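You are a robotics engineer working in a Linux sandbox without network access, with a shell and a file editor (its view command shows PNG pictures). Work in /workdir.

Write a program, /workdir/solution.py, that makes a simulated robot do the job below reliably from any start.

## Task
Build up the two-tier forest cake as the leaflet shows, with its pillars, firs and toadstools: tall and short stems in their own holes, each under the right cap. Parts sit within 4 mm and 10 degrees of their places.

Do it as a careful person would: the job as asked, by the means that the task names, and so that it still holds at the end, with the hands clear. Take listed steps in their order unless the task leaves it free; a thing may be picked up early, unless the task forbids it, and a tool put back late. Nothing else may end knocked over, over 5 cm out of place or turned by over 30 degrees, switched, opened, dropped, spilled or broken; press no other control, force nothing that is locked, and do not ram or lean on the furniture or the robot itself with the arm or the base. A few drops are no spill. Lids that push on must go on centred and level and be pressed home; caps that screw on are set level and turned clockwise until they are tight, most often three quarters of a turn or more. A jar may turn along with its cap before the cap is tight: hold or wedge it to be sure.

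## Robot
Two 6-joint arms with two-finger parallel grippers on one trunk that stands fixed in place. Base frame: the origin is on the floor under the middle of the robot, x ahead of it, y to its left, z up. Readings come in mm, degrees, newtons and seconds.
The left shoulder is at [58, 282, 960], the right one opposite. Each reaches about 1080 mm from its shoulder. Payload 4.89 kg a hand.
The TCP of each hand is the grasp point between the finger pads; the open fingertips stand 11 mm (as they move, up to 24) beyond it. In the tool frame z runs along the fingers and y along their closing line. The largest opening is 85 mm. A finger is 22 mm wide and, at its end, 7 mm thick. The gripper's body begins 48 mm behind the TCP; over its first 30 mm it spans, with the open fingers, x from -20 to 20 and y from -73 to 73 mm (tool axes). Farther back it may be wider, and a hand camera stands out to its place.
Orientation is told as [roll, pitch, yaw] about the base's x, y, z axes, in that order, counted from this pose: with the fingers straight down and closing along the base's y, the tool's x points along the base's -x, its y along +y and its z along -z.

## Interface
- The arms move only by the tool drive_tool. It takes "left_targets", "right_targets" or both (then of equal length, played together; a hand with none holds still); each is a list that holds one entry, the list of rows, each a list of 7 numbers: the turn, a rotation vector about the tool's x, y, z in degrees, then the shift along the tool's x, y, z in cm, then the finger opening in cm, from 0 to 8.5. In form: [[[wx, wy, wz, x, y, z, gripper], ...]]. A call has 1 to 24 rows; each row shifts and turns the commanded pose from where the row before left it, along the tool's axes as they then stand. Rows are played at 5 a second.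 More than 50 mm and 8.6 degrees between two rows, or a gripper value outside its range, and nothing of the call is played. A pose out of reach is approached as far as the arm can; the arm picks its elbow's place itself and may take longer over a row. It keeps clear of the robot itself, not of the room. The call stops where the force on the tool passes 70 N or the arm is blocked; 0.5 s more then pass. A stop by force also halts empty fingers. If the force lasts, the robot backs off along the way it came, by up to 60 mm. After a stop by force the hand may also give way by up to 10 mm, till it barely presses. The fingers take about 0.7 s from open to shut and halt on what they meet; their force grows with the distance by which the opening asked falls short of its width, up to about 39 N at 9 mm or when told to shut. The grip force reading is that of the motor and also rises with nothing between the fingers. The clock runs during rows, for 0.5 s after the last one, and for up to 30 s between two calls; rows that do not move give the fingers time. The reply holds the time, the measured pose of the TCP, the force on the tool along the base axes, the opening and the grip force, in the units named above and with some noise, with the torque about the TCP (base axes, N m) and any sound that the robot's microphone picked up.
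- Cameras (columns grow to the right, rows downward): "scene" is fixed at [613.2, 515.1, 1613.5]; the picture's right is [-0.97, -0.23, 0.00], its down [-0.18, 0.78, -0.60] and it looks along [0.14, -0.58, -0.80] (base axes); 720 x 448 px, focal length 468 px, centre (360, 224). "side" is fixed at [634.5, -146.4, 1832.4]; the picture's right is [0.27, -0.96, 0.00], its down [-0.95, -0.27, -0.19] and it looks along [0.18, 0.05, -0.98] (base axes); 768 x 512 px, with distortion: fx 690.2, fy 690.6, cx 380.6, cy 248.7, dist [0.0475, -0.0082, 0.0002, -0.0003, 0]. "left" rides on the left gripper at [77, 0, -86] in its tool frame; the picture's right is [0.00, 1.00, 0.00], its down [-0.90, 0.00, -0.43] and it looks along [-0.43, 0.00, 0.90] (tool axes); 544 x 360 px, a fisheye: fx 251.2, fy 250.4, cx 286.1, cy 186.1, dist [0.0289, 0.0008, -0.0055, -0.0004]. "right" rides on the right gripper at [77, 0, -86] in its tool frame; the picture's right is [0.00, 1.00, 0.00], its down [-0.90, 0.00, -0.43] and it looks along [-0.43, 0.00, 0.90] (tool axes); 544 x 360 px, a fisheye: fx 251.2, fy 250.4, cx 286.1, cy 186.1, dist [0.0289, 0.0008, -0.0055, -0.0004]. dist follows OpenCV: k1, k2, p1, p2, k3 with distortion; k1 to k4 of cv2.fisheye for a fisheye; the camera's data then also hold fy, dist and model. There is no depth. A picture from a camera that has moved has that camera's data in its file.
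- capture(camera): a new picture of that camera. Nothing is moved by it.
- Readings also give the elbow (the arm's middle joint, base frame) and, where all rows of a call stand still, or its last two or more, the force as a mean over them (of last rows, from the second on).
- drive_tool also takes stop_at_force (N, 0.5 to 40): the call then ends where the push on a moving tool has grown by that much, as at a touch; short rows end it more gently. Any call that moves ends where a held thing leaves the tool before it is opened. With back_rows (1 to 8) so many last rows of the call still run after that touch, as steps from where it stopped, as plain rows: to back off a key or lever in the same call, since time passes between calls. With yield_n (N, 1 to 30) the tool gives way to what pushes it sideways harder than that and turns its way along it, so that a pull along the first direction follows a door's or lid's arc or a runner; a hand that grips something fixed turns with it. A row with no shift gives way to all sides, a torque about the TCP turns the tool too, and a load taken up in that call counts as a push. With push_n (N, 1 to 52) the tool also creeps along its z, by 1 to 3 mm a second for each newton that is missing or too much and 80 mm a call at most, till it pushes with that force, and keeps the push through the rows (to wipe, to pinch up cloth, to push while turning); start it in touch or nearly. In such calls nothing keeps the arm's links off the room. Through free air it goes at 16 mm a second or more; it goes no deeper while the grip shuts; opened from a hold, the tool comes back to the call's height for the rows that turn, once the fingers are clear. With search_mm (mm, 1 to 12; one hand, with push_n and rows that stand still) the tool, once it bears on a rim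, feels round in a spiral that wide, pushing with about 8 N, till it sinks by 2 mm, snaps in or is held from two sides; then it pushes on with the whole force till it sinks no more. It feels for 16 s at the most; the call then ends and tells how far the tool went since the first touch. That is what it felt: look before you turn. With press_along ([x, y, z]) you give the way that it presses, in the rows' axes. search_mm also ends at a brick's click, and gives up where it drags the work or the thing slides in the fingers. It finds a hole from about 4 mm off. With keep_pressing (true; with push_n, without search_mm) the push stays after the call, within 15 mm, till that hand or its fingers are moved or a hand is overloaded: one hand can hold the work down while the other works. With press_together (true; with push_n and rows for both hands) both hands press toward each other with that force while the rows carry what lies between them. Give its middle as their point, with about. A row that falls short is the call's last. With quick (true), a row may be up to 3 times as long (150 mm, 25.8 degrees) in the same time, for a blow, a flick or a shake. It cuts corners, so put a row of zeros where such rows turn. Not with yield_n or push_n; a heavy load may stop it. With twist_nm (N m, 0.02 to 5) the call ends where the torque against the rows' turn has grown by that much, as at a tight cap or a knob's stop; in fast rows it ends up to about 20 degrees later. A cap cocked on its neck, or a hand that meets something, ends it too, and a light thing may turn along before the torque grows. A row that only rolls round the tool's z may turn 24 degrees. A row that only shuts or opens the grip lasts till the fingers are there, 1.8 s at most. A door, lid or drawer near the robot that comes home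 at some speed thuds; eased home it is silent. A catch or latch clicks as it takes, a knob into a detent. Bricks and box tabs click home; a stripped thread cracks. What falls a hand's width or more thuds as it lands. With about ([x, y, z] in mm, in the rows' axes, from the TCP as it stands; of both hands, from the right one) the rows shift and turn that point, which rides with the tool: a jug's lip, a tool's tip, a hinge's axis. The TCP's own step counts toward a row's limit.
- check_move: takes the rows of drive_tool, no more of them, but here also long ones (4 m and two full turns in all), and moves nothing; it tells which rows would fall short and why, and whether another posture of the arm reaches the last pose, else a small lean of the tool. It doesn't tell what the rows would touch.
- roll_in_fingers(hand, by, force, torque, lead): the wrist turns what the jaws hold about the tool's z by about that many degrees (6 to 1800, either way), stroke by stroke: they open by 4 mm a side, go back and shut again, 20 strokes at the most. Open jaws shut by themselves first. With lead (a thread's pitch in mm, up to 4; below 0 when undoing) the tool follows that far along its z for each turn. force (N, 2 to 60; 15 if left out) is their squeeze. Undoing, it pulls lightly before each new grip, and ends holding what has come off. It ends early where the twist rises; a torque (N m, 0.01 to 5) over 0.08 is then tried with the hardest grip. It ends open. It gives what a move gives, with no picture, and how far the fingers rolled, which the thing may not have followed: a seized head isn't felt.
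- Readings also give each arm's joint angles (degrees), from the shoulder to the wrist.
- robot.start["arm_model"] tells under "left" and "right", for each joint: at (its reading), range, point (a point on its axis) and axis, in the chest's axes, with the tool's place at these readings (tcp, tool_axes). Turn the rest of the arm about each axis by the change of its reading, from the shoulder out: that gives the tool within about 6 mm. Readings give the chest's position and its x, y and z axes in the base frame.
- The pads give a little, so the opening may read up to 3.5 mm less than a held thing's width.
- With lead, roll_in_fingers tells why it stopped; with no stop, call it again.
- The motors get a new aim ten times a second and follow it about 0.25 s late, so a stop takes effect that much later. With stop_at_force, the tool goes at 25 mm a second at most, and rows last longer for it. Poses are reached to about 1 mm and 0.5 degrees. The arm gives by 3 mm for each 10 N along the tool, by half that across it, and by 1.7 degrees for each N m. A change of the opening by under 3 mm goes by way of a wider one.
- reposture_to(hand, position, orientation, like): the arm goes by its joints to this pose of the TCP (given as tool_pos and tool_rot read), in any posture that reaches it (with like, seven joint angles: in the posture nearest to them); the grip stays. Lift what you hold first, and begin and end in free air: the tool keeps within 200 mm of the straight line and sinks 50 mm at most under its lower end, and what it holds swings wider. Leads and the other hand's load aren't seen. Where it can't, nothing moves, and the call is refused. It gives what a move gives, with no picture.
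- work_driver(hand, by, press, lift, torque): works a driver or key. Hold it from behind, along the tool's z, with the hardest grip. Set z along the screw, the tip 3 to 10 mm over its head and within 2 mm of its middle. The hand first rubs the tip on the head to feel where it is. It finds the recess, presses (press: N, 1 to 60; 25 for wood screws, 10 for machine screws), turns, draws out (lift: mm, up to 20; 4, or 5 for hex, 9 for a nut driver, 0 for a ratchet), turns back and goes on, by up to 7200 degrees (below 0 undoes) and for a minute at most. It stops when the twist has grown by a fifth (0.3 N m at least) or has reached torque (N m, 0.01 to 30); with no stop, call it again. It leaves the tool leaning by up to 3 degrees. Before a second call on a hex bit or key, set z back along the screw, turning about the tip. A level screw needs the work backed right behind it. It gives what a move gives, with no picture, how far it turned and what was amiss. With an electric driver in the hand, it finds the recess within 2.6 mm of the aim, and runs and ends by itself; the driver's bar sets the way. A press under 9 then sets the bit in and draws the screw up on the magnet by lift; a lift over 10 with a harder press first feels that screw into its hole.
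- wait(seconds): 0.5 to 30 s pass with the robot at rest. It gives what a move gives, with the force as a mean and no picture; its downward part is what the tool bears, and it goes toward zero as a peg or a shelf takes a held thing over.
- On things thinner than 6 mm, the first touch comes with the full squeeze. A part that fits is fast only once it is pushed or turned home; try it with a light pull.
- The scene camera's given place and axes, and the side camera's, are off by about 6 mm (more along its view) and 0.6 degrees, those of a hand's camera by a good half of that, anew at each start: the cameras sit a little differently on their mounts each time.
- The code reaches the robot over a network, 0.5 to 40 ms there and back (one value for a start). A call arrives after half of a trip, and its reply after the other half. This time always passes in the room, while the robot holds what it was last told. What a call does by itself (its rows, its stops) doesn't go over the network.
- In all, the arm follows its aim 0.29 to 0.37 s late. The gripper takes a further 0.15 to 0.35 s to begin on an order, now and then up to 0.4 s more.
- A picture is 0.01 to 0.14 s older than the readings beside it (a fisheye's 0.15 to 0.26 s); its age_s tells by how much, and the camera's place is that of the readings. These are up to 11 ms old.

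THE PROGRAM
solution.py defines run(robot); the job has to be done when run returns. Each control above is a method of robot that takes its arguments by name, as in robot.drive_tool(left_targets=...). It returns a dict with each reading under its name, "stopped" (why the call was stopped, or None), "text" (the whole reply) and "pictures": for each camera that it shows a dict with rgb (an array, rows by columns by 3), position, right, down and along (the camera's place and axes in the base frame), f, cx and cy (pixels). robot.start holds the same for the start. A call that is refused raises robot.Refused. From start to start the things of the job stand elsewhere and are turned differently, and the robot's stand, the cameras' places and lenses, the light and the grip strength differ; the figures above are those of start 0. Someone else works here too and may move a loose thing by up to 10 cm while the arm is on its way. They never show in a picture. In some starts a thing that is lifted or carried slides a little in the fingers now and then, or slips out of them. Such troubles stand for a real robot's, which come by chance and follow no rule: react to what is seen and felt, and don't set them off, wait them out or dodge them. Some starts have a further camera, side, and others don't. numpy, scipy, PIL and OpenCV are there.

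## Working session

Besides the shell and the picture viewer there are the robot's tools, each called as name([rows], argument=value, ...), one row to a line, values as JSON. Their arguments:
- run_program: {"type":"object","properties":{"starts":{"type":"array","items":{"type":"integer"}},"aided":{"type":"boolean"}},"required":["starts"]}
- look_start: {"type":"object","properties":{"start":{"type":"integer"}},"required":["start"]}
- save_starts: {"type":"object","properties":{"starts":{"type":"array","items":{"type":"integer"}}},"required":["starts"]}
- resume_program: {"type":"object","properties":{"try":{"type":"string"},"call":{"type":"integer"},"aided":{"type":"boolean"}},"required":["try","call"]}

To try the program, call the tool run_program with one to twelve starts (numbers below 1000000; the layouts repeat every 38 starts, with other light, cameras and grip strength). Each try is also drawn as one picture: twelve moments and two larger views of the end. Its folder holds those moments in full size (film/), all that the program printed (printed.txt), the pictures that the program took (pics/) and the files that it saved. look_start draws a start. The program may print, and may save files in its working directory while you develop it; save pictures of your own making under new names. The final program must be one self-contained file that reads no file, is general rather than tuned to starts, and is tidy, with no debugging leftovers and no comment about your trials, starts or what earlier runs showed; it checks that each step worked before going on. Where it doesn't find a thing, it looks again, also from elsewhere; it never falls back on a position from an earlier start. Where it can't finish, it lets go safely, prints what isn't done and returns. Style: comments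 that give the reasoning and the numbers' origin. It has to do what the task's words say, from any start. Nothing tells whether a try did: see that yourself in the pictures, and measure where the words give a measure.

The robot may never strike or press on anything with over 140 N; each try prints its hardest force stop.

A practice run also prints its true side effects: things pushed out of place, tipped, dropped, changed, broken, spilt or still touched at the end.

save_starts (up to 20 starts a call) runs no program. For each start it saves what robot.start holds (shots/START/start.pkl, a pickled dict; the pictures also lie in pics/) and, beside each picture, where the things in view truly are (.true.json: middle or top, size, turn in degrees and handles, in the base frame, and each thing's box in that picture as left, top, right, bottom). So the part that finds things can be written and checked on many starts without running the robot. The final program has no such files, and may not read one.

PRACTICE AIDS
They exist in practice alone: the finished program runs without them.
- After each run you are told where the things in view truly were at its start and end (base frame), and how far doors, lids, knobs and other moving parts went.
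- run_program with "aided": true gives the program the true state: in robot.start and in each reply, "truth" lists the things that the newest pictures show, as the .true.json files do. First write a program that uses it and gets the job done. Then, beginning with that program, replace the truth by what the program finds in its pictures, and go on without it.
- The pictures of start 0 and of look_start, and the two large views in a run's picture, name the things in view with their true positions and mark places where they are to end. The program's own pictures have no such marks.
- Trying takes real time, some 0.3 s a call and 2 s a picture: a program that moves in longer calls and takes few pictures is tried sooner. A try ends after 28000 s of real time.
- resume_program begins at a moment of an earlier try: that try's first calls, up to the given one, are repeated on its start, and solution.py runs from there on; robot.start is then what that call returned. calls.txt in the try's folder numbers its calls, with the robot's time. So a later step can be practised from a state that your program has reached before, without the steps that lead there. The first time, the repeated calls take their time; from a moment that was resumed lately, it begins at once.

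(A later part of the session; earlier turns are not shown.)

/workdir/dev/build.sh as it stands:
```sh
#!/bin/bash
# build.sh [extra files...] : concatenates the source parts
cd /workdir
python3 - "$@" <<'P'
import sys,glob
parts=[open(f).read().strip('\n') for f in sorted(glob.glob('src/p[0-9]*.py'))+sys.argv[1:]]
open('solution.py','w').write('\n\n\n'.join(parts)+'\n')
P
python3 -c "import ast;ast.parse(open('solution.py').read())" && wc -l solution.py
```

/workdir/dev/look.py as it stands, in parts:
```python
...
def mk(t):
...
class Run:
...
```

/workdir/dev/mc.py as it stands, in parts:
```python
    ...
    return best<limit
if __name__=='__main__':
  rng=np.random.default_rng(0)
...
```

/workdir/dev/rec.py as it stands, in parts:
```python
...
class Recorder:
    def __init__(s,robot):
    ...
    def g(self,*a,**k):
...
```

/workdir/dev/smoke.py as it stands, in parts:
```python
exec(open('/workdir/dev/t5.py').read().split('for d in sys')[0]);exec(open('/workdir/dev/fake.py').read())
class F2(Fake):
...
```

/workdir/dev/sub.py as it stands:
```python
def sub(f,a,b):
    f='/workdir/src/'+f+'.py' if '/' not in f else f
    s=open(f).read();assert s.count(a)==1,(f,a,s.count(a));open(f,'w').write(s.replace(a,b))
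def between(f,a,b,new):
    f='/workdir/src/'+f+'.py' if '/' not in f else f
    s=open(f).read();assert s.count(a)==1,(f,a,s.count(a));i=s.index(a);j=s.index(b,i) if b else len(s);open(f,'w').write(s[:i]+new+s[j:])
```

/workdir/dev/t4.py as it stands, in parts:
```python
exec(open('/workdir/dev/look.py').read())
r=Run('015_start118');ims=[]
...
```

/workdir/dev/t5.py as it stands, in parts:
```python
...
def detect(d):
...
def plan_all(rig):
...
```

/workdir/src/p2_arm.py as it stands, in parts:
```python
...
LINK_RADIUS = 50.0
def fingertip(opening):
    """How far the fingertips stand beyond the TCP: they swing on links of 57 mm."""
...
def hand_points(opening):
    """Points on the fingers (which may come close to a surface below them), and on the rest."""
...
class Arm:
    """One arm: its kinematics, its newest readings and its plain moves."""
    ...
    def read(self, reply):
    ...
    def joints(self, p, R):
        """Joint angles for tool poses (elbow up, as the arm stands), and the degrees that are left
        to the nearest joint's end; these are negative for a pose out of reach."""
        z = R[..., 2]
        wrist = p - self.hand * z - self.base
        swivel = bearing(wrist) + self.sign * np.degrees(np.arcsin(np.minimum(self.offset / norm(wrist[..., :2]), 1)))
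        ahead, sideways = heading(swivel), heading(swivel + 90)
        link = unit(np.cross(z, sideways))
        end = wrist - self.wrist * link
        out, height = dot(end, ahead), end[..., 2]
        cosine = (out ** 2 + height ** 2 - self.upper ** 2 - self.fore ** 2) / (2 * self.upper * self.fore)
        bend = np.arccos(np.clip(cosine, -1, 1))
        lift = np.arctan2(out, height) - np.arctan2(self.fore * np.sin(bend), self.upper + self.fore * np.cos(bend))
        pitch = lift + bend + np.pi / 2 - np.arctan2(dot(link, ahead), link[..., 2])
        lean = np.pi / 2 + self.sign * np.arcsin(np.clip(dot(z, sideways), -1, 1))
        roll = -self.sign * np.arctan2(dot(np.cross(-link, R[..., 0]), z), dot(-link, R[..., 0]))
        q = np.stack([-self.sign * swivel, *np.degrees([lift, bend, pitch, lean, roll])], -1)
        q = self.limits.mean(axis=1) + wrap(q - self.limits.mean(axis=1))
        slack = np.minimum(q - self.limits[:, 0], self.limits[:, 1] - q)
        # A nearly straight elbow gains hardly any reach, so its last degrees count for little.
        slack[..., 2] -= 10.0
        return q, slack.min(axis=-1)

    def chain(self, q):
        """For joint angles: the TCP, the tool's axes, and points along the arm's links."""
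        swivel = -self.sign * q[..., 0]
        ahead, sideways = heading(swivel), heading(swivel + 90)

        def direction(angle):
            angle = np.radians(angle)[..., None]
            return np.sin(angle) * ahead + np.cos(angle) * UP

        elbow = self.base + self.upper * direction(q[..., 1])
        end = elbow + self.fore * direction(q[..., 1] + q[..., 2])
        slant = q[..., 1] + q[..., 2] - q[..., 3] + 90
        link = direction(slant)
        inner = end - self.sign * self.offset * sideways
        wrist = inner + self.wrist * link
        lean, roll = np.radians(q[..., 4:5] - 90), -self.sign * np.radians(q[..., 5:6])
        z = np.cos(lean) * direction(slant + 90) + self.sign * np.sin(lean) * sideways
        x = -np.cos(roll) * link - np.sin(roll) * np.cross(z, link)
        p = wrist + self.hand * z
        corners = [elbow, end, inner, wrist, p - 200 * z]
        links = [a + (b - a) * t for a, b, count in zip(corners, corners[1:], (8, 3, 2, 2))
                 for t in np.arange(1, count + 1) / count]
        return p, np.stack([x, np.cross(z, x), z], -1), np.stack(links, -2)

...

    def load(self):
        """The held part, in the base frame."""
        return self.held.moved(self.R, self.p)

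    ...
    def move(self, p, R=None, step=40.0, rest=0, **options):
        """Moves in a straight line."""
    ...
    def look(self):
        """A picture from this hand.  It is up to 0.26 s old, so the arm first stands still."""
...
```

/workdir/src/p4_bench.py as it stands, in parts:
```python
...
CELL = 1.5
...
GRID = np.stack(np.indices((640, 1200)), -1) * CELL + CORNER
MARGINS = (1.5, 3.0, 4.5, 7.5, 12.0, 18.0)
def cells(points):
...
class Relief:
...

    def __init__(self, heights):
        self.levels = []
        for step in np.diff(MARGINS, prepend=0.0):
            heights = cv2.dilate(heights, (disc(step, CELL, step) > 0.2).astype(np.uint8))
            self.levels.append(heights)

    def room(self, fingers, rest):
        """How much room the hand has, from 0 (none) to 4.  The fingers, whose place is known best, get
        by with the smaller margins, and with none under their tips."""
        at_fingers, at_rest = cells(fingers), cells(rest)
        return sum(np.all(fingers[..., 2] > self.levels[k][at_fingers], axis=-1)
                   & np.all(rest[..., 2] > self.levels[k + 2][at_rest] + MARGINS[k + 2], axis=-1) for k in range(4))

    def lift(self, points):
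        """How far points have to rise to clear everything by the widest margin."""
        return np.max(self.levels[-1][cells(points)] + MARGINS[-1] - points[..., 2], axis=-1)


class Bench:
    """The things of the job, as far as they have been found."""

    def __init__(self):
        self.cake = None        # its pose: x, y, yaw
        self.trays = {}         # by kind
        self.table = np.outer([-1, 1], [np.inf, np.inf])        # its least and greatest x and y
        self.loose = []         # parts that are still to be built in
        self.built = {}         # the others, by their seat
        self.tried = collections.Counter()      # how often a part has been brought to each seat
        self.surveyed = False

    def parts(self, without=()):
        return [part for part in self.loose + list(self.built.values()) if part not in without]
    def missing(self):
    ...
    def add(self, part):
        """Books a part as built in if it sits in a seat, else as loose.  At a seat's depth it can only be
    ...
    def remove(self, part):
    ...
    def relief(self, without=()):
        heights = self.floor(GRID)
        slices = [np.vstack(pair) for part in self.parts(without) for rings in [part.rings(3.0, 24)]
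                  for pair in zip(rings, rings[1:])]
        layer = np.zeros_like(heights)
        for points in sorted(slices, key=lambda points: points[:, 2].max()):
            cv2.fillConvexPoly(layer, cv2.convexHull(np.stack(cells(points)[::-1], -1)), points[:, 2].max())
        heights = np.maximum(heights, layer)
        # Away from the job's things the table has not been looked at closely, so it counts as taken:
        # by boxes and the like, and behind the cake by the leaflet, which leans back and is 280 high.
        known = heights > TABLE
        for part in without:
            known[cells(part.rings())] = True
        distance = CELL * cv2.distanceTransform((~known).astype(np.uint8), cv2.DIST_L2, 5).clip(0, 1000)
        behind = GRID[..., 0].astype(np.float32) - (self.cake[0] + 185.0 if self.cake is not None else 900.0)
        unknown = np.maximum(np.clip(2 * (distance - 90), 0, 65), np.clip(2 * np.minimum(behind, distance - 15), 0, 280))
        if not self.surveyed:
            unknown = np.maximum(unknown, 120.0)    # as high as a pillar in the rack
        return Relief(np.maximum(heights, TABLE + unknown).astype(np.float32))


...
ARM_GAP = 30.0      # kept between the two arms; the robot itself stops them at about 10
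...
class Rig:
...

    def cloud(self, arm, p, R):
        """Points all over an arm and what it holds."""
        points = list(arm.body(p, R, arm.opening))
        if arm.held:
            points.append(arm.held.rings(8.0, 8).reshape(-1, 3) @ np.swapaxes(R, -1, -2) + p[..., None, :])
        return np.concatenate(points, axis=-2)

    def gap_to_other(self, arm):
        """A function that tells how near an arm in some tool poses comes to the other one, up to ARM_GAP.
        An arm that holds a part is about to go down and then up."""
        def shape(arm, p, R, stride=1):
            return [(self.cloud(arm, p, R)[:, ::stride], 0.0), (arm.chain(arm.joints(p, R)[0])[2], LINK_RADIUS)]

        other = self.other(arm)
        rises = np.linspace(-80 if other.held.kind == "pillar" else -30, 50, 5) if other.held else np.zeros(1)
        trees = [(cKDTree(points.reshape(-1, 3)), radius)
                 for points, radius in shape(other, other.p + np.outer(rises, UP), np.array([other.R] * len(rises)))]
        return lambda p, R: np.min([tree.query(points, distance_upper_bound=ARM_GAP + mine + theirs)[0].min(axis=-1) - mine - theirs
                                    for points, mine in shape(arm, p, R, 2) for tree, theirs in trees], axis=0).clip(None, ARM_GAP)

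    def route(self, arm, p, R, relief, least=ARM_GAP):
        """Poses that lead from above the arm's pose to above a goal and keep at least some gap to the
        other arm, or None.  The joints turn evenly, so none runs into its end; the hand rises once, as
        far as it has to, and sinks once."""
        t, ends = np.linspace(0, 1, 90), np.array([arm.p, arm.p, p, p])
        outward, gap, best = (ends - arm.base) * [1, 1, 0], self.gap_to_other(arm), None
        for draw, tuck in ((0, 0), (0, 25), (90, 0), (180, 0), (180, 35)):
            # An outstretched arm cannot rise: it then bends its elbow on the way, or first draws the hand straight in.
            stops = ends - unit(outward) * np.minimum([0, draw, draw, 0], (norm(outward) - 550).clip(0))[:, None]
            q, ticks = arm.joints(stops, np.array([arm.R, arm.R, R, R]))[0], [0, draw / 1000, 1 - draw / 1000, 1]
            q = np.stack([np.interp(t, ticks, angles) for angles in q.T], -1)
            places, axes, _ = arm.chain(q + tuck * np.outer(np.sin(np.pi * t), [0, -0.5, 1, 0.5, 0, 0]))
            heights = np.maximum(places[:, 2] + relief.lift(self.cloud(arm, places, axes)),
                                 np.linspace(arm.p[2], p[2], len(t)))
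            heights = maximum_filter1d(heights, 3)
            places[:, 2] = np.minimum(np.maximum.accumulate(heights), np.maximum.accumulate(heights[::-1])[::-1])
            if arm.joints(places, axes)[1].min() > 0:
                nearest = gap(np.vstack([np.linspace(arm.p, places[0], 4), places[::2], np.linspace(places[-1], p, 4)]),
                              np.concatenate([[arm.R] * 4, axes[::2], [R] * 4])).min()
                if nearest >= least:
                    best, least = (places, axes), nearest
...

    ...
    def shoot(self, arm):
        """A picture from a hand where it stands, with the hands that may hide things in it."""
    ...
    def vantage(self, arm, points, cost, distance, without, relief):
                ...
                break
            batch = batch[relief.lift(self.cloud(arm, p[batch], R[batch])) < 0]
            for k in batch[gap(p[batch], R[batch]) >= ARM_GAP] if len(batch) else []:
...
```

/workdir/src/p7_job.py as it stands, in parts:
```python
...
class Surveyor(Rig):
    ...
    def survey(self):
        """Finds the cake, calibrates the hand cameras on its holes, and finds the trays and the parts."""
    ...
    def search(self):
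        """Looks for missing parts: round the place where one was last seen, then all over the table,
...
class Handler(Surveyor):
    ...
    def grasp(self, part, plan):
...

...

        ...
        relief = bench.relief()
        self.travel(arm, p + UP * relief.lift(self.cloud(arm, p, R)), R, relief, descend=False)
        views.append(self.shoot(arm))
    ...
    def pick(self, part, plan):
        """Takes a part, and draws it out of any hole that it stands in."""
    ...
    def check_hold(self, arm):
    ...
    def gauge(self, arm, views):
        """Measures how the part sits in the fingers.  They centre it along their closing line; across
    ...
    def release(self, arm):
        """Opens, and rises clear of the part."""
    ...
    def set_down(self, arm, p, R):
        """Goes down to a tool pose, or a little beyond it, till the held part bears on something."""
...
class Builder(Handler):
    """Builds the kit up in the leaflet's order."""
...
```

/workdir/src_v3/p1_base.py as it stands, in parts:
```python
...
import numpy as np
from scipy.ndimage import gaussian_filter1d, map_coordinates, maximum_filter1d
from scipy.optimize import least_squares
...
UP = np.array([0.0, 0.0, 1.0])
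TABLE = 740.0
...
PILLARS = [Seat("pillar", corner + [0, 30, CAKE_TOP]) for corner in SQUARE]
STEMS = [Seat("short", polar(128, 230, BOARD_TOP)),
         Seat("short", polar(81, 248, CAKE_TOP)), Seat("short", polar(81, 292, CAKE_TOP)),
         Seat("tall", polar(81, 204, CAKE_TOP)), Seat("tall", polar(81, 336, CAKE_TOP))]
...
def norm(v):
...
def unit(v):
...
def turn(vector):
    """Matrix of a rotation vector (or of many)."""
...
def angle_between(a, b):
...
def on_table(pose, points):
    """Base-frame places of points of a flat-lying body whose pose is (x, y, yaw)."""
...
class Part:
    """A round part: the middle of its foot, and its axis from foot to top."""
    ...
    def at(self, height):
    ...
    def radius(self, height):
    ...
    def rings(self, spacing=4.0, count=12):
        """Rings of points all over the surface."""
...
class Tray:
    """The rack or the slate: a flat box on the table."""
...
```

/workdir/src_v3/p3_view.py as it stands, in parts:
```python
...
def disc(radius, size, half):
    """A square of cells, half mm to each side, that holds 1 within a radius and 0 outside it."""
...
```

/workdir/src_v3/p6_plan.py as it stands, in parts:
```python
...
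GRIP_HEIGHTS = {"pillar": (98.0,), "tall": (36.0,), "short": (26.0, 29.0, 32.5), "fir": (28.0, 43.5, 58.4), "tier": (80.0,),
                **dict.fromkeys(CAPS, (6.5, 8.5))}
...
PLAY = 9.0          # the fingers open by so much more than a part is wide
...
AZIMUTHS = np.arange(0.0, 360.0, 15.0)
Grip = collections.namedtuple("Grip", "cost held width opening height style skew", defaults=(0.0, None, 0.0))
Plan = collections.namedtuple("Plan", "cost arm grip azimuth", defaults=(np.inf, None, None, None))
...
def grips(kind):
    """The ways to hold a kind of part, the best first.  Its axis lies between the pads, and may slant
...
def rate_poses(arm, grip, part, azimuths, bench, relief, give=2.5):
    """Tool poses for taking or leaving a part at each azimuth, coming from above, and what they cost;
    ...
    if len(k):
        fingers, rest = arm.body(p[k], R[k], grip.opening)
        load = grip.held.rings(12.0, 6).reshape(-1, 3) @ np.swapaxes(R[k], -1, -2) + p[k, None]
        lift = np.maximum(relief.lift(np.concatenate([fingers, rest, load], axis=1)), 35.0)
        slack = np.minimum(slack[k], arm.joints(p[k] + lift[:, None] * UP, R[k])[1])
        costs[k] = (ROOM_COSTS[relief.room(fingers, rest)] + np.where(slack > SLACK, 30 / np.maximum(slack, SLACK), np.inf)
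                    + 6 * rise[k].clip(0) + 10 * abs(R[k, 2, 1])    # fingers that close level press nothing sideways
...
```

```bash
cd /workdir; cp -r src src_v4; cat > dev/e.py <<'EOF'
exec(open('/workdir/dev/sub.py').read())
sub('p1_base',"from scipy.ndimage import gaussian_filter1d, map_coordinates, maximum_filter1d","from scipy.ndimage import gaussian_filter1d, grey_dilation, map_coordinates, maximum_filter1d")
sub('p2_arm','''        slack[..., 2] -= 10.0
        return q, slack.min(axis=-1)
''','''        slack[..., 2] -= 10.0
        # The elbow's housing stands out by 200 mm.  It meets the robot's mast 128 mm from its middle,
        # and comes about 3.5 mm nearer for each degree.
        housing = self.base + self.upper * np.sin(lift)[..., None] * ahead - self.sign * 200.0 * sideways
        return q, np.minimum(slack.min(axis=-1), (norm(housing[..., :2]) - 140.0) / 3.5)
''')
sub('p2_arm','''the TCP, the tool's axes, and points along the arm's links."""''','''the TCP, the tool's axes, and the middles of a row of balls that covers the
        arm's links.  Each link's housing begins a little before its corner."""''')
between('p2_arm','        links = [a + (b - a) * t','    def load(self):','''        links = [np.linspace(a - 25 * unit(b - a), b, count) for a, b, count in zip(corners, corners[1:], (15, 5, 4, 4))]
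        return p, np.stack([x, np.cross(z, x), z], -1), np.moveaxis(np.concatenate(links), 0, -2)

    def body(self, p, R, opening):
        """For tool poses: points on the fingers, points on the rest of the hand, and the links' balls."""
        fingers, rest = (points @ np.swapaxes(R, -1, -2) + p[..., None, :] for points in hand_points(round(opening)))
        return fingers, rest, self.chain(self.joints(p, R)[0])[2]

    def cloud(self, p, R):
        """The same as points all over the hand and what it holds, and the links' balls."""
        *points, balls = self.body(p, R, self.opening)
        if self.held:
            points.append(self.held.rings(8.0, 8).reshape(-1, 3) @ np.swapaxes(R, -1, -2) + p[..., None, :])
        return np.concatenate(points, axis=-2), balls

''')
between('p4_bench','''    def __init__(self, heights):''','class Bench:','''    def __init__(self, heights):
        # How high the middle of a link's ball has to stay is worked out on cells 4 times as wide.
        coarse = heights.reshape(len(heights) // 4, 4, -1, 4).max(axis=(1, 3))
        aside = (4 * CELL * np.hypot(*np.indices((21, 21)) - 10) - 10.0).clip(0, LINK_RADIUS)
        self.for_balls = grey_dilation(coarse, footprint=aside < LINK_RADIUS,
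                                       structure=np.sqrt(LINK_RADIUS ** 2 - aside ** 2)).repeat(4, 0).repeat(4, 1)
        self.levels = []
        for step in np.diff(MARGINS, prepend=0.0):
            heights = cv2.dilate(heights, (disc(step, CELL, step) > 0.2).astype(np.uint8))
            self.levels.append(heights)

    def clearance(self, balls):
        return np.min(balls[..., 2] - self.for_balls[cells(balls)], axis=-1)

    def room(self, fingers, rest, balls):
        """How much room the arm has, from 0 (none) to 4.  The fingers, whose place is known best, get
        by with the smaller margins, and with none under their tips."""
        at_fingers, at_rest, clearance = cells(fingers), cells(rest), self.clearance(balls)
        return sum(np.all(fingers[..., 2] > self.levels[k][at_fingers], axis=-1) & (clearance > MARGINS[k + 2])
                   & np.all(rest[..., 2] > self.levels[k + 2][at_rest] + MARGINS[k + 2], axis=-1) for k in range(4))

    def lift(self, points, balls):
        """How far an arm has to rise to clear everything by the widest margin."""
        return np.maximum(np.max(self.levels[-1][cells(points)] - points[..., 2], axis=-1), -self.clearance(balls)) + MARGINS[-1]


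''')
between('p4_bench','    def cloud(self, arm, p, R):','    def route(self','''    def gap_to_other(self, arm):
        """A function that tells how near an arm in some tool poses comes to the other one, up to ARM_GAP.
        An arm that holds a part is about to go down and then up."""
        other, radii = self.other(arm), (0.0, LINK_RADIUS)
        rises = np.linspace(-80 if other.held.kind == "pillar" else -30, 50, 5) if other.held else np.zeros(1)
        trees = [cKDTree(points.reshape(-1, 3)) for points in other.cloud(other.p + np.outer(rises, UP), np.array([other.R] * len(rises)))]

        def gap(p, R):
            points, balls = arm.cloud(p, R)
            return np.min([tree.query(spots, distance_upper_bound=ARM_GAP + mine + theirs)[0].min(axis=-1) - mine - theirs
                           for spots, mine in zip((points[:, ::2], balls), radii) for tree, theirs in zip(trees, radii)],
                          axis=0).clip(None, ARM_GAP)

        return gap

''')
sub('p4_bench','relief.lift(self.cloud(arm, places, axes))','relief.lift(*arm.cloud(places, axes))')
sub('p4_bench','relief.lift(self.cloud(arm, p[batch], R[batch]))','relief.lift(*arm.cloud(p[batch], R[batch]))')
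sub('p7_job','relief.lift(self.cloud(arm, p, R))','relief.lift(*arm.cloud(p, R))')
sub('p6_plan','fingers, rest = arm.body(','fingers, rest, balls = arm.body(')
sub('p6_plan','np.concatenate([fingers, rest, load], axis=1))','np.concatenate([fingers, rest, load], axis=1), balls)')
sub('p6_plan','relief.room(fingers, rest)','relief.room(fingers, rest, balls)')
# persistent known mask
sub('p4_bench','''        self.surveyed = False

    def parts''','''        self.taken = np.zeros(GRID.shape[:2], bool)     # where any of these things has stood
        self.surveyed = False

    def parts''')
sub('p4_bench','''        known = heights > TABLE
        for part in without:''','''        self.taken |= heights > TABLE
        known = self.taken.copy()
        for part in without:''')
sub('p4_bench','''self.taken = np.zeros''','''self.known = np.zeros''')
sub('p4_bench','''        self.taken |= heights > TABLE
        known = self.taken.copy()''','''        self.known |= heights > TABLE
        known = self.known.copy()''')
EOF
python3 dev/e.py; dev/build.sh dev/rec.py; cat dev/t5.py; cat dev/data.py | head -40; grep -c "slipped\|left the tool\|leaves the tool" runs/*/printed.txt | grep -v ":0"
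```

```text
2097 solution.py
exec(open('/workdir/dev/data.py').read())
# planning through whole jobs on detected layouts
def detect(d):
    f=f'/workdir/v/det_{d}.pk'
    if not os.path.exists(f):
        rig,views,T=full(d);B=rig.bench
        for k in TRAYS: B.trays[k]=find_tray(k,views,B)
        find_parts(('pillar','tall','short','fir'),views,B,B.trays['rack'].pose,(220,220))
        find_parts(CAPS+('tier',),views,B,B.trays['slate'].pose+[80,0,0],(300,220))
        pickle.dump((B.cake,{k:t.pose for k,t in B.trays.items()},[(p.kind,p.foot,p.axis) for p in B.loose]),open(f,'wb'))
    c,t,l=pickle.load(open(f,'rb'));rig=Rig(Rb(int(d.split('start')[1])));B=rig.bench
    B.cake=c;B.trays={k:Tray(k,p) for k,p in t.items()};B.loose=[Part(*x) for x in l];B.surveyed=True
    return rig
def desc(g):
    h=g.held;s=g.height
    return f"{np.degrees(np.arcsin(h.axis[0])):.0f}"+(f"@{s:.0f}" if s!=GRIP_HEIGHTS[h.kind][0] else '')
def plan_all(rig):
    B=rig.bench;out=[]
    for step in STEPS:
        for seat in step:
            seats=[s for s in step if s.kind==seat.kind and s not in B.built];parts=[p for p in B.loose if p.kind==seat.kind]
            goals=[Part(s.kind,on_table(B.cake,s.foot)) for s in seats]
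            P=[plan_grips(rig.arms,p,goals,B) for p in parts]
            best=min(itertools.permutations(range(len(parts)),len(seats)),key=lambda o:sum(min(P[i][k].cost,200) for k,i in enumerate(o)))
            pl=P[best[0]][0];p=parts[best[0]]
            if pl.arm:
                if pl.cost>17: out.append(f"{seat.kind[:2]}{'L' if p.lean>45 else ''}:{pl.arm.side[0]}{desc(pl.grip)}/{pl.cost:.0f}")
            else:
                rel=B.relief([p]);ok=lambda q:{a.side[0]:sorted({desc(g) for g in grips(p.kind) if rate_poses(a,g,q,AZIMUTHS,B,rel)[0].min()<99})[:12] for a in rig.arms}
                out.append(f"\n **{seat.kind} {p.foot.round()} {p.axis.round(1)} -> {goals[0].foot.round()} take {ok(p)} leave {ok(goals[0])}\n".replace("'",""))
            B.loose.remove(p);B.built[seat]=goals[0]
    return ' '.join(out)
for d in sys.argv[1:] or RUNS:
    rig=detect(d);t0=time.time();print(d,rig.bench.cake,plan_all(rig),round(time.time()-t0))
exec(open('/workdir/dev/env.py').read())
NAMES={'cake pillar':'pillar','small cake tier':'tier','tall toadstool stem':'tall','short toadstool stem':'short','red toadstool cap':'red','yellow toadstool cap':'yellow','brown toadstool cap':'brown'}
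RUNS=sorted(os.path.basename(d) for d in glob.glob('/workdir/runs/00[89]_*'))
def dataset(d):
    r,rig,vs=all_views(d);s=int(d.split('start')[1]);T=truth(s)
    c=[t for t in T if t['name']=='forest cake'][0]
    shots=[(a,v) for a,v,_ in vs]
    rig.bench.cake,_=calibrate(np.array([*c['centre'][:2],c['yaw']]),shots[2:6]+shots[11:15])
    for a,v in shots: v.remount(a.mount)
    return rig,shots,[t for t in T if t['name'] in NAMES]
def crop(v,P,half=45,scale=3,draw=()):
    c=v.project(P);M=np.array([[scale,0,(half-c[0])*scale],[0,scale,(half-c[1])*scale]])
    im=cv2.warpAffine(v.picture['rgb'],M,(2*half*scale,)*2,flags=cv2.INTER_CUBIC)
    for px,col in draw:
        for u in px: 
            u=(M@[*u,1]).round().astype(int)
            if 0<=u[0]<len(im) and 0<=u[1]<len(im): cv2.circle(im,tuple(map(int,u)),0 if scale<4 else 1,col,-1)
    return im
def board_tint(views,B):
    L=[]
    for v in views:
        pts=np.array([*B.cake[:2],BOARD_TOP])+heading(np.arange(0,360,3))*140;px=v.project(pts);L+=list(v.sample(v.log,px)[v.shows(px)&~B.hidden(v.eye,pts)])
    return np.median(L,axis=0)-[-.3,-.05,-.37]
def full(d):
    rig,shots,T=dataset(d)
    for a in rig.arms:
        vs=[v for b,v in shots if b is a];t=board_tint(vs,rig.bench)
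        for v in vs: v.tint=t
    return rig,[v for _,v in shots],T
def nearest(P,T):
    c=[(norm(P.middle-t['centre']),k) for k,t in enumerate(T) if NAMES[t['name']]==P.kind]
    return T[min(c)[1]] if c else None
def overlay(P,v,B,half=32,scale=4,others=()):
    dr=[]
    for Q,col in ((P,(0,255,255)),)+tuple((o,(255,0,255)) for o in others):
        pts,_=Q.edges(v.eye);ok=~B.hidden(v.eye,pts,[P,Q])&~v.behind_hands(pts);dr.append((v.project(pts[ok]),col))
    im=crop(v,P.middle,half,scale);im=np.clip(im*(170/max(np.percentile(im,90),60)),0,255).astype(np.uint8);c=v.project(P.middle)
    for px,col in dr:
        for u in ((px-c+half)*scale).round().astype(int):
            if 0<=u.min() and u.max()<len(im)-1: im[u[1]:u[1]+1,u[0]:u[0]+2]=col
runs/010_start22/printed.txt:2
runs/010_start6/printed.txt:2
runs/011_start37/printed.txt:2
runs/014_start63/printed.txt:3
runs/015_start118/printed.txt:2
runs/015_start124/printed.txt:4
runs/015_start131/printed.txt:2
```

```bash
cd /workdir; cat dev/env.py; cat > dev/t6.py <<'EOF'
exec(open('/workdir/dev/look.py').read())
src=open('/workdir/dev/t5.py').read();exec(src[src.index('def detect'):src.index('for d in sys.argv')])
def first_state(d):
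    f=f'/workdir/v/st_{d}.pk'
    if not os.path.exists(f):
        r=Run(d)
        for k in r.caps:
            st=r.log[k-1][2].get('state')
            if st and len(st['loose'])>=20: break
        pickle.dump((r.start,st),open(f,'wb'))
    start,st=pickle.load(open(f,'rb'))
    class R_: pass
    R_.start=start;b=Builder(R_);B=b.bench
    B.cake=st['cake'];B.trays={n:Tray(n,p) for n,p in st['trays'].items()};B.loose=[mk(t) for t in st['loose']];B.surveyed=True;B.table=st.get('table',B.table)
    if np.isinf(B.table[0,0]): B.table[0,0]=598
    return b
def desc(g):
    q=g.held.at(g.height);return f"{np.degrees(np.arctan2(g.held.axis[0],-g.held.axis[2])):.0f}@{g.height:.0f}({q[0]:.0f},{fingertip(g.width)-q[2]:.0f})"
if __name__=='__main__':
  for d in sys.argv[1:]:
    rig=first_state(d) if d>'010' else detect(d);t0=time.time();print(d[9:],int(d[9:])%38,rig.bench.cake.round(),rig.bench.table[0,0],plan_all(rig),round(time.time()-t0))
EOF
L="009_start6 009_start19 009_start32 009_start15 011_start26 011_start34 014_start63 015_start117 015_start118 015_start119 015_start121 015_start124 015_start131 015_start143 015_start149"
echo $L > dev/L1; (python3 dev/t6.py $(echo $L | cut -d' ' -f1-8) > v/o1.txt 2>&1 &  python3 dev/t6.py $(echo $L | cut -d' ' -f9-) > v/o2.txt 2>&1; wait); cat v/o1.txt v/o2.txt | cut -c1-330
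```

```text
"""exec's the source parts into one namespace, for offline work."""
import sys,os,time;sys.path.insert(0,'/workdir/dev')
from common import load,save,pickle,glob,truth,json
for _f in sorted(glob.glob('/workdir/src/p[0-9]*.py')): exec(compile(open(_f).read(),_f,'exec'))
np.set_printoptions(precision=2,suppress=True,linewidth=200)
class Rb:
    def __init__(s,n): s.start=load(n)
def read_run(d):
    """start, and the log with pictures put back."""
    d=d if d.startswith('/') else '/workdir/runs/'+d
    st=pickle.load(open(d+'/start.pk','rb'));log=pickle.load(open(d+'/log.pk','rb'))
    fs=iter(sorted((f for f in glob.glob(d+'/pics/*.png') if '/000_' not in f),key=lambda f:int(os.path.basename(f).split('_')[0])))
    for n,kw,r in log:
        for c,p in r['pictures'].items():
            f=next(fs);assert f.endswith(c+'.png');p['rgb']=cv2.imread(f)[...,::-1].copy()
    return st,log
class Replay:
    class Refused(Exception): pass
    def __init__(s,d): s.start,s.log=read_run(d);s.k=0
    def __getattr__(s,name):
        def call(**kw):
            n,k,r=s.log[s.k];s.k+=1;assert n==name,(s.k,n,name);return r
        return call
def all_views(d):
    """A rig and (arm, view, call) for every capture of a run."""
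    r=Replay(d);rig=Rig(r);out=[]
    for k,(n,kw,q) in enumerate(r.log,1):
        if 'left_tool_pos' in q: [a.read(q) for a in rig.arms]
        if n=='capture':
            a=rig.arms[kw['camera']=='right'];v=View(q['pictures'][a.side]);v.hide_hand(a)
            v.hands=[(hand_boxes(b.opening)[:9 if b is a else None],b.p,b.R) for b in rig.arms];out.append((a,v,k))
    return r,rig,out
def sheet(ims,n):
    ims=list(ims);ims+=[ims[0]*0]*(-len(ims)%n)
    return np.vstack([np.hstack(ims[i:i+n]) for i in range(0,len(ims),n)])
if os.path.exists('/workdir/v/a.png'): os.remove('/workdir/v/a.png')
6 6 [ 795. -198.  -87.] -inf shL:l-60@32(-8,4)/25 18
19 19 [ 827. -122.    4.] -inf shL:r90@26(0,4)/26 fiL:l-50@44(-6,5)/29 fi:r40@58(6,5)/29 fi:r-10@58(0,5)/27 39
32 32 [825. -71. -92.] -inf shL:r-60@32(-8,4)/32 23
15 15 [813.  19.   8.] -inf shL:r-60@32(-8,4)/37 fi:r50@58(6,5)/37 
 **fir [861. 280. 756.] [-0. -0.  1.] -> [941.  32. 744.] take {l: [-10@28(-4,7), -10@28(-6,5), -10@28(-8,4), -10@28(0,11), -10@28(0,5), -10@28(0,7), -10@28(4,7), -10@28(6,5), -10@28(8,4), -10@44(-4,7), -10@44(-6,5), -10@44(-8,4)], r: [-40@58(-6,5), -40@58(-8,3), -40@58(0,4), -50@58(-8,4), 40@58(0,4), 40@58(6,5), 40@58(8,3), 50@
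 30
26 26 [ 812. -186.  270.] 598.0 shL:l-60@32(-8,4)/27 
 **short [769.   0. 749.] [-0.1 -1.  -0.1] -> [ 737. -216.  809.] take {l: [-80@26(-4,7), -80@26(-6,5), -80@26(-8,4), -90@26(-4,7), -90@26(-6,5), -90@26(-8,4), 90@26(4,7), 90@26(6,5), 90@26(8,4)], r: [-80@26(-4,7), -80@26(-6,5), -80@26(-8,4), -90@26(-4,7), -90@26(-6,5), -90@26(-8,4), 90@26(4,7), 90@26(6,5), 90@26(8,4)]} leave {l
 fiL:l-40@28(-6,5)/29 22
34 34 [826. -94. 262.] 598.0 shL:r-60@32(-8,4)/32 taL:r-80@36(0,4)/27 fiL:l-50@28(0,7)/28 19
63 25 [814.  12. 270.] 598.0 shL:l-60@32(-8,4)/33 24
117 3 [ 866. -147.  267.] 648.0 
 **tall [876.  74. 751.] [ 0.2 -1.  -0.1] -> [ 830. -220.  809.] take {l: [], r: []} leave {l: [-30@36(-4,7), -30@36(-6,5), -30@36(-8,4), -30@36(0,11), -30@36(0,4), -30@36(0,7), -30@36(4,7), -30@36(6,5), -30@36(8,4), -40@36(-4,7), -40@36(-6,5), -40@36(-8,3)], r: [-10@36(-4,7), -10@36(-6,5), -10@36(-8,4), -10@36(0,11), -10@36(0,4
 21
118 4 [832. -65. 268.] 597.0 shL:r-60@32(-8,4)/32 24
119 5 [812. -85. 270.] 598.5 sh:l-20@32(8,3)/18 fi:r-40@58(-6,5)/30 23
121 7 [832. -45. 266.] 649.5  23
124 10 [813.  15. 270.] 598.5 shL:l80@29(-8,4)/39 shL:r-60@32(-8,4)/38 fi:r30@28(0,7)/18 24
131 17 [837.   2. 273.] 649.5 shL:l-80@29(8,4)/44 fi:r40@58(6,5)/28 24
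143 29 [811. -95. 270.] 598.5 shL:r-60@32(-8,4)/35 21
149 35 [ 844. -108.  270.] 598.5 
 **tall [706.  77. 750.] [ 0.1 -1.  -0.1] -> [ 811. -182.  809.] take {l: [-90@36(0,7), -90@36(6,5), -90@36(8,4), 90@36(-6,5), 90@36(-8,4), 90@36(0,7)], r: [-90@36(0,7), -90@36(6,5), -90@36(8,4), 90@36(-6,5), 90@36(-8,4), 90@36(0,7)]} leave {l: [-20@36(-4,7), -20@36(-6,5), -20@36(-8,4), -20@36(0,11), -20@36(0,4), -20@36(0,7), -2
 fiL:r60@58(8,3)/45 22
```

```bash
cd /workdir; cat > dev/t7.py <<'EOF'
__name__='x';exec(open('/workdir/dev/t6.py').read())
# best cost by tilt for lying shorts/talls: taking, leaving at each seat; with and without free air before the table
GRIP_HEIGHTS['short']=(23.,26.)
_R=Relief
for d in sys.argv[1:]:
    rig=first_state(d) if d>'010' else detect(d);B=rig.bench
    if np.isinf(B.table[0,0]): B.table[0,0]=598
    for s in PILLARS: 
        B.loose.remove([p for p in B.loose if p.kind=='pillar'][0]);B.built[s]=Part('pillar',on_table(B.cake,s.foot))
    print(d,B.cake.round(),B.table[0,0])
    for air in (0,1):
        class Relief(_R):
            def __init__(s,h):
                if air: h=np.where(GRID[...,0]<B.table[0,0]-15,500,h).astype(np.float32)
                super().__init__(h)
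        rel=B.relief()
        for s in STEMS[:3]:
            g0=Part('short',on_table(B.cake,s.foot));o=[]
            for t in (-90,-80,-70,-60,60,70,80,90):
                c=[min([rate_poses(a,g,g0,AZIMUTHS,B,rel,give=6)[0].min() for g in grips('short') if g.style[1]==t and abs(g.held.at(g.height)[0])<1 and g.height==26 and 6<fingertip(g.width)-g.held.at(g.height)[2]<8]) for a in rig.arms]
                o.append(f'{t}:{c[0]:.0f}/{c[1]:.0f}'.replace('inf','-'))
            print('  air',air,g0.foot.round(),*o)
    for p in B.loose:
        if p.kind=='short' and p.lean>45:
            rel=B.relief([p]);o=[]
            for t in (-90,-80,-70,-60,60,70,80,90):
                c=[min([rate_poses(a,g,p,AZIMUTHS,B,rel)[0].min() for g in grips('short') if g.style[1]==t]) for a in rig.arms]
                o.append(f'{t}:{c[0]:.0f}/{c[1]:.0f}'.replace('inf','-'))
            print('  take',p.foot.round(),p.axis.round(1),*o)
EOF
python3 dev/t7.py 009_start6 009_start19 011_start26 015_start118 015_start124 015_start131 015_start143
```

```text
009_start6 [ 795. -198.  -87.] 598.0
  air 0 [ 694. -120.  744.] -90:-/- -80:-/- -70:-/18 -60:-/9 60:-/- 70:-/- 80:-/- 90:-/-
  air 0 [ 719. -171.  809.] -90:-/- -80:-/- -70:3/3 -60:1/1 60:1/1 70:3/3 80:-/- 90:-/-
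  air 0 [ 722. -231.  809.] -90:-/- -80:-/- -70:16/2 -60:9/0 60:8/1 70:20/3 80:-/- 90:-/-
  air 1 [ 694. -120.  744.] -90:-/- -80:-/- -70:20/18 -60:-/7 60:-/3 70:19/15 80:-/- 90:-/-
  air 1 [ 719. -171.  809.] -90:-/- -80:-/10 -70:3/3 -60:1/1 60:1/1 70:3/3 80:-/3 90:-/-
  air 1 [ 722. -231.  809.] -90:-/- -80:-/5 -70:11/2 -60:7/0 60:4/1 70:11/3 80:-/4 90:-/-
  take [780. 214. 749.] [ 0.   1.  -0.1] -90:2/- -80:2/- -70:14/- -60:-/- 60:2/- 70:2/- 80:2/- 90:2/-
009_start19 [ 827. -122.    4.] 598.0
  air 0 [ 752. -226.  744.] -90:-/- -80:-/- -70:-/- -60:-/3 60:-/- 70:-/- 80:-/- 90:-/-
  air 0 [ 802. -199.  809.] -90:-/7 -80:-/3 -70:-/2 -60:9/0 60:9/0 70:-/2 80:-/7 90:-/-
  air 0 [ 863. -194.  809.] -90:-/- -80:-/15 -70:-/3 -60:-/1 60:-/1 70:-/3 80:-/15 90:-/-
  air 1 [ 752. -226.  744.] -90:-/- -80:-/- -70:-/7 -60:17/1 60:-/- 70:-/- 80:-/- 90:-/-
  air 1 [ 802. -199.  809.] -90:-/7 -80:-/3 -70:11/2 -60:8/0 60:7/0 70:9/2 80:-/7 90:-/-
  air 1 [ 863. -194.  809.] -90:-/- -80:-/15 -70:-/3 -60:-/1 60:-/1 70:-/3 80:-/15 90:-/-
  take [702.  99. 749.] [-1.   0.1 -0.1] -90:3/6 -80:1/4 -70:1/4 -60:1/5 60:3/5 70:3/4 80:3/4 90:5/6
011_start26 [ 812. -186.  270.] 598.0
  air 0 [ 715. -103.  744.] -90:-/- -80:-/- -70:-/19 -60:-/6 60:-/- 70:-/- 80:-/- 90:-/-
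  air 0 [ 737. -155.  809.] -90:-/- -80:-/- -70:3/3 -60:1/1 60:1/1 70:3/3 80:-/- 90:-/-
  air 0 [ 737. -216.  809.] -90:-/- -80:-/- -70:14/2 -60:4/0 60:4/0 70:18/3 80:-/- 90:-/-
  air 1 [ 715. -103.  744.] -90:-/- -80:-/- -70:-/19 -60:11/6 60:-/- 70:-/- 80:-/- 90:-/-
  air 1 [ 737. -155.  809.] -90:-/- -80:-/- -70:3/3 -60:1/1 60:1/1 70:3/3 80:-/7 90:-/-
  air 1 [ 737. -216.  809.] -90:-/- -80:-/9 -70:4/2 -60:4/0 60:2/0 70:3/3 80:-/7 90:-/-
  take [769.   0. 749.] [-0.1 -1.  -0.1] -90:4/3 -80:-/- -70:-/- -60:-/- 60:-/- 70:-/- 80:5/3 90:4/3
  take [713.  63. 749.] [-1.   0.  -0.1] -90:1/3 -80:1/3 -70:1/3 -60:1/3 60:2/3 70:2/3 80:2/3 90:2/3
015_start118 [832. -65. 268.] 597.0
  air 0 [736.  20. 744.] -90:-/- -80:-/- -70:-/- -60:-/9 60:-/- 70:-/- 80:-/- 90:-/-
  air 0 [758. -32. 809.] -90:-/- -80:-/- -70:3/3 -60:1/1 60:1/1 70:7/3 80:-/- 90:-/-
  air 0 [756. -93. 809.] -90:-/- -80:-/- -70:12/2 -60:3/0 60:3/0 70:12/2 80:-/- 90:-/-
  air 1 [736.  20. 744.] -90:-/- -80:-/- -70:-/- -60:8/7 60:-/- 70:-/- 80:-/- 90:-/-
  air 1 [758. -32. 809.] -90:-/- -80:-/- -70:3/3 -60:1/1 60:1/1 70:7/3 80:-/- 90:-/-
  air 1 [756. -93. 809.] -90:-/- -80:-/- -70:7/2 -60:2/0 60:1/0 70:7/2 80:-/15 90:-/-
  take [714. 129. 750.] [-1.   0.  -0.1] -90:7/11 -80:9/13 -70:7/11 -60:3/7 60:5/7 70:9/11 80:12/13 90:9/11
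015_start124 [813.  15. 270.] 598.5
  air 0 [715.  97. 744.] -90:-/- -80:-/- -70:-/- -60:15/24 60:-/- 70:-/- 80:-/- 90:-/-
  air 0 [738.  45. 809.] -90:-/- -80:-/26 -70:2/11 -60:0/3 60:1/3 70:3/11 80:-/26 90:-/-
  air 0 [738. -16. 809.] -90:-/- -80:26/- -70:10/3 -60:3/0 60:2/0 70:10/3 80:26/- 90:-/-
  air 1 [715.  97. 744.] -90:-/- -80:-/- -70:16/- -60:4/11 60:-/- 70:-/- 80:-/- 90:-/-
  air 1 [738.  45. 809.] -90:-/- -80:-/26 -70:2/6 -60:0/1 60:1/1 70:3/6 80:15/26 90:-/-
  air 1 [738. -16. 809.] -90:-/- -80:26/- -70:6/3 -60:1/0 60:1/0 70:3/3 80:26/- 90:-/-
  take [714. 280. 750.] [-1.   0.  -0.1] -90:1/- -80:1/10 -70:1/10 -60:1/11 60:-/11 70:-/10 80:-/10 90:-/-
  take [716. 379. 750.] [-1.  -0.1 -0.1] -90:1/- -80:1/- -70:1/- -60:1/- 60:-/- 70:-/- 80:-/- 90:-/-
015_start131 [837.   2. 273.] 649.5
  air 0 [734.  78. 744.] -90:-/- -80:-/- -70:15/- -60:3/- 60:-/- 70:-/- 80:-/- 90:-/-
  air 0 [760.  28. 809.] -90:-/- -80:-/27 -70:3/10 -60:0/3 60:0/3 70:3/10 80:-/27 90:-/-
  air 0 [764. -33. 809.] -90:-/- -80:27/- -70:10/3 -60:3/0 60:3/0 70:10/3 80:27/- 90:-/-
  air 1 [734.  78. 744.] -90:-/- -80:-/- -70:4/11 -60:3/6 60:3/4 70:7/8 80:-/- 90:-/-
  air 1 [760.  28. 809.] -90:-/- -80:20/20 -70:3/3 -60:0/1 60:0/1 70:3/3 80:3/8 90:-/-
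  air 1 [764. -33. 809.] -90:-/- -80:21/20 -70:6/3 -60:1/0 60:1/0 70:3/3 80:8/3 90:-/-
  take [775. 219. 750.] [ 0.  -1.  -0.1] -90:0/- -80:-/- -70:-/- -60:-/- 60:-/- 70:7/10 80:1/7 90:0/-
015_start143 [811. -95. 270.] 598.5
  air 0 [713. -13. 744.] -90:-/- -80:-/- -70:-/- -60:3/12 60:-/- 70:-/- 80:-/- 90:-/-
  air 0 [736. -65. 809.] -90:-/- -80:-/- -70:3/7 -60:1/1 60:1/1 70:3/8 80:-/- 90:-/-
  air 0 [ 736. -125.  809.] -90:-/- -80:-/- -70:13/2 -60:3/0 60:3/0 70:17/2 80:-/- 90:-/-
  air 1 [713. -13. 744.] -90:-/- -80:-/- -70:-/- -60:3/9 60:-/- 70:-/- 80:-/- 90:-/-
  air 1 [736. -65. 809.] -90:-/- -80:-/- -70:3/4 -60:1/1 60:1/1 70:3/3 80:-/15 90:-/-
  air 1 [ 736. -125.  809.] -90:-/- -80:17/- -70:9/2 -60:3/0 60:1/0 70:9/2 80:17/7 90:-/-
  take [729. 172. 750.] [-1.   0.3 -0.1] -90:1/7 -80:1/7 -70:7/13 -60:-/- 60:-/8 70:-/7 80:-/7 90:-/7
```

```bash
cd /workdir; cat dev/build.sh; cat > dev/exp1.py <<'EOF'

def _mk(tilt, c):
    a=np.radians(90-abs(tilt));shape=Part('short',np.zeros(3))
    back=(6.6-(11-5)*np.sin(a))/np.cos(a);x=5*np.sign(tilt)
    height=c-((11-5)*np.cos(a)-back*np.sin(a))
    axis,width=turn([0.0,tilt,0.0])@-UP,2*shape.radius(min(height,33))
    return Grip(0,Part('short',np.array([x,0.0,fingertip(width)-back])-height*axis,axis),width,width+PLAY,height,('short',tilt,height))
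_sg=Arm.set_grip;_SQ=[0.0]
Arm.set_grip=lambda s,o:_sg(s,o if o else _SQ[0])
def _build(s):
    s.survey();B=s.bench;arm=s.arms[0]
    cfg=[(t,c,q) for t,c in ((-60,34),(-60,28),(-60,24),(-70,34),(-70,29),(-70,25),(-80,30)) for q in (0,10)]
    for n in range(42):
        t,c,q=cfg[n%len(cfg)];_SQ[0]=q;g=_mk(t,c)
        try:
            if B.missing(): s.search()
            best=(np.inf,)
            for p in B.loose:
                if p.kind=='short' and p.lean>45:
                    k=rate_poses(arm,g,p,AZIMUTHS,B,B.relief([p]))[0]
                    if k.min()<best[0]: best=(k.min(),p,AZIMUTHS[k.argmin()])
            if len(best)==1: print('RES',t,c,q,'no room');continue
            s.pick(best[1],Plan(0,arm,g,best[2]));o1=arm.opening;h=arm.held
            p,R=arm.taken
            arm.move(p+50*UP,R)
            for k in (1,-1,1): arm.move(p+50*UP+20*k*R[:,1]+(10+10*k)*UP,turn(7*k*R[:,1])@R)
            arm.move(p+50*UP,R);s.check_hold(arm)
            s.gauge(arm,[s.shoot(arm)])
            print('RES',t,c,q,'held',o1,arm.opening,'d',arm.held.middle-h.middle,'ang',round(angle_between(arm.held.axis,h.axis),1))
            arm.move(p+6*UP,R);arm.move(p,R,stop_at_force=3.0);o=arm.origin;s.release(arm);B.add(o)
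        except Trouble as e:
            print('RES',t,c,q,'TROUBLE',e)
            if arm.held:
                s.set_down(arm,*arm.taken);s.release(arm)
Builder.build=_build
EOF
cat dev/rec.py dev/exp1.py > dev/tmp.py; dev/build.sh dev/tmp.py; python3 - <<'EOF'
exec(open('/workdir/dev/env.py').read())
src=open('/workdir/dev/exp1.py').read();exec(src[:src.index('_sg=')])
for t,c in ((-60,34),(-60,28),(-70,29),(-80,30)):
    g=_mk(t,c);print(t,c,g.height,g.held.at(g.height),fingertip(g.width))
for g in grips('short'):
    if g.style[1:]==(-60,32.5): print(g.held.at(g.height),g.cost)
EOF
```

```text
#!/bin/bash
# build.sh [extra files...] : concatenates the source parts
cd /workdir
python3 - "$@" <<'P'
import sys,glob
parts=[open(f).read().strip('\n') for f in sorted(glob.glob('src/p[0-9]*.py'))+sys.argv[1:]]
open('solution.py','w').write('\n\n\n'.join(parts)+'\n')
P
python3 -c "import ast;ast.parse(open('solution.py').read())" && wc -l solution.py
2132 solution.py
-60 34 30.88230854637602 [-5.    0.   20.12] 24.280462351014968
-60 28 24.88230854637602 [-5.    0.   20.11] 24.26295168322069
-70 29 25.017136911301463 [-5.    0.   19.42] 24.2634062383417
-80 30 25.0711984013614 [-5.    0.   18.62] 24.263587710341525
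[-4.    0.   17.28] 18.714285714285715
[ 6.    0.   19.28] 21.0
[-6.    0.   19.28] 21.0
[ 0.    0.   19.78] 21.88888888888889
[ 7.5   0.   20.78] 24.42857142857143
[-7.5   0.   20.78] 24.42857142857143
```

```bash
cd /workdir; sed -i 's/x=5\*np.sign(tilt)/x=-5*np.sign(tilt)/; s/((-60,34),(-60,28),(-60,24),(-70,34),(-70,29),(-70,25),(-80,30))/((60,34),(60,28),(60,24),(70,34),(70,29),(70,25),(80,30))/' dev/exp1.py; cat dev/rec.py dev/exp1.py > dev/tmp.py; dev/build.sh dev/tmp.py
```

```text
2132 solution.py
```

run_program(starts=[162,200], aided=true)

```text
start 162: the program ran to its end; ended at 121 s after 65 calls; force stops 0; side effects: none; picture: runs/016_start162/film.png
truly, at the start (base frame, mm): forest cake middle [813.0, 15.0, 780.0], turned -90.0 degrees; cake pillar middle [898.0, 380.0, 801.0], turned -90.0 degrees; cake pillar middle [898.0, 330.0, 801.0], turned -90.0 degrees; cake pillar middle [898.0, 280.0, 801.0], turned -90.0 degrees; cake pillar middle [898.0, 230.0, 801.0], turned -90.0 degrees; small cake tier middle [974.0, -254.0, 791.0], turned 76.0 degrees; tall toadstool stem middle [798.0, 330.0, 788.0], turned -90.0 degrees; red toadstool cap middle [839.0, -261.0, 758.0], turned -90.0 degrees; short toadstool stem middle [695.0, 377.0, 747.0], turned 105.0 degrees; yellow toadstool cap middle [771.0, -326.0, 759.0], turned -90.0 degrees; short toadstool stem middle [729.0, 190.0, 761.0], turned -94.0 degrees; brown toadstool cap middle [839.0, -389.0, 758.0], turned -90.0 degrees; tall toadstool stem middle [798.0, 230.0, 788.0], turned -90.0 degrees; yellow toadstool cap middle [665.0, -272.0, 751.0], turned -68.0 degrees; short toadstool stem middle [693.0, 280.0, 747.0], turned -94.0 degrees; brown toadstool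 cap middle [746.0, -270.0, 758.0], turned 48.0 degrees
truly, at the end (base frame, mm): forest cake middle [813.0, 15.0, 780.0], turned -90.0 degrees; cake pillar middle [898.0, 380.0, 801.0], turned -90.0 degrees; cake pillar middle [898.0, 330.0, 801.0], turned -90.0 degrees; cake pillar middle [898.0, 280.0, 801.0], turned -90.0 degrees; cake pillar middle [898.0, 230.0, 801.0], turned -90.0 degrees; small cake tier middle [974.0, -254.0, 791.0], turned 76.0 degrees; tall toadstool stem middle [798.0, 330.0, 788.0], turned -90.0 degrees; red toadstool cap middle [839.0, -261.0, 758.0], turned -90.0 degrees; short toadstool stem middle [695.0, 377.0, 747.0], turned 105.0 degrees; yellow toadstool cap middle [771.0, -326.0, 759.0], turned -90.0 degrees; short toadstool stem middle [729.0, 190.0, 761.0], turned -94.0 degrees; brown toadstool cap middle [839.0, -389.0, 758.0], turned -90.0 degrees; tall toadstool stem middle [798.0, 230.0, 788.0], turned -90.0 degrees; yellow toadstool cap middle [665.0, -272.0, 751.0], turned -68.0 degrees; short toadstool stem middle [693.0, 280.0, 747.0], turned -94.0 degrees; brown toadstool cap middle [746.0, -270.0, 758.0], turned 48.0 degrees

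start 200: the program ran to its end; ended at 120 s after 65 calls; force stops 0; side effects: none; picture: runs/016_start200/film.png
truly, at the start (base frame, mm): forest cake middle [813.0, 15.0, 780.0], turned -90.0 degrees; cake pillar middle [898.0, 380.0, 801.0], turned -90.0 degrees; cake pillar middle [898.0, 330.0, 801.0], turned -90.0 degrees; cake pillar middle [898.0, 280.0, 801.0], turned -90.0 degrees; cake pillar middle [898.0, 230.0, 801.0], turned -90.0 degrees; small cake tier middle [974.0, -254.0, 791.0], turned 76.0 degrees; tall toadstool stem middle [798.0, 330.0, 788.0], turned -90.0 degrees; red toadstool cap middle [839.0, -261.0, 758.0], turned -90.0 degrees; short toadstool stem middle [695.0, 377.0, 747.0], turned 105.0 degrees; yellow toadstool cap middle [771.0, -326.0, 759.0], turned -90.0 degrees; short toadstool stem middle [729.0, 190.0, 761.0], turned -94.0 degrees; brown toadstool cap middle [839.0, -389.0, 758.0], turned -90.0 degrees; tall toadstool stem middle [798.0, 230.0, 788.0], turned -90.0 degrees; yellow toadstool cap middle [665.0, -272.0, 751.0], turned -68.0 degrees; short toadstool stem middle [693.0, 280.0, 747.0], turned -94.0 degrees; brown toadstool cap middle [746.0, -270.0, 758.0], turned 48.0 degrees
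truly, at the end (base frame, mm): forest cake middle [813.0, 15.0, 780.0], turned -90.0 degrees; cake pillar middle [898.0, 380.0, 801.0], turned -90.0 degrees; cake pillar middle [898.0, 330.0, 801.0], turned -90.0 degrees; cake pillar middle [898.0, 280.0, 801.0], turned -90.0 degrees; cake pillar middle [898.0, 230.0, 801.0], turned -90.0 degrees; small cake tier middle [974.0, -254.0, 791.0], turned 76.0 degrees; tall toadstool stem middle [798.0, 330.0, 788.0], turned -90.0 degrees; red toadstool cap middle [839.0, -261.0, 758.0], turned -90.0 degrees; short toadstool stem middle [695.0, 377.0, 747.0], turned 105.0 degrees; yellow toadstool cap middle [771.0, -326.0, 759.0], turned -90.0 degrees; short toadstool stem middle [729.0, 190.0, 761.0], turned -94.0 degrees; brown toadstool cap middle [839.0, -389.0, 758.0], turned -90.0 degrees; tall toadstool stem middle [798.0, 230.0, 788.0], turned -90.0 degrees; yellow toadstool cap middle [665.0, -272.0, 751.0], turned -68.0 degrees; short toadstool stem middle [693.0, 280.0, 747.0], turned -94.0 degrees; brown toadstool cap middle [746.0, -270.0, 758.0], turned 48.0 degrees
```

```bash
cd /workdir; grep -v '^$' runs/016_start162/printed.txt | head -12; grep -v '^$' runs/016_start200/printed.txt | head -5
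```

```text
[  64   100] stock cake [812.6  15.1 269.9] built 0 loose 20 missing {}
[  64   100] table [ 597. -450.   inf   inf]
RES 60 34 0 no room
RES 60 34 10 no room
RES 60 28 0 no room
RES 60 28 10 no room
RES 60 24 0 no room
RES 60 24 10 no room
RES 70 34 0 no room
RES 70 34 10 no room
RES 70 29 0 no room
RES 70 29 10 no room
[  64   100] stock cake [812.4  14.5 269.7] built 0 loose 20 missing {}
[  64   100] table [ 597. -450.   inf   inf]
RES 60 34 0 no room
RES 60 34 10 no room
RES 60 28 0 no room
```

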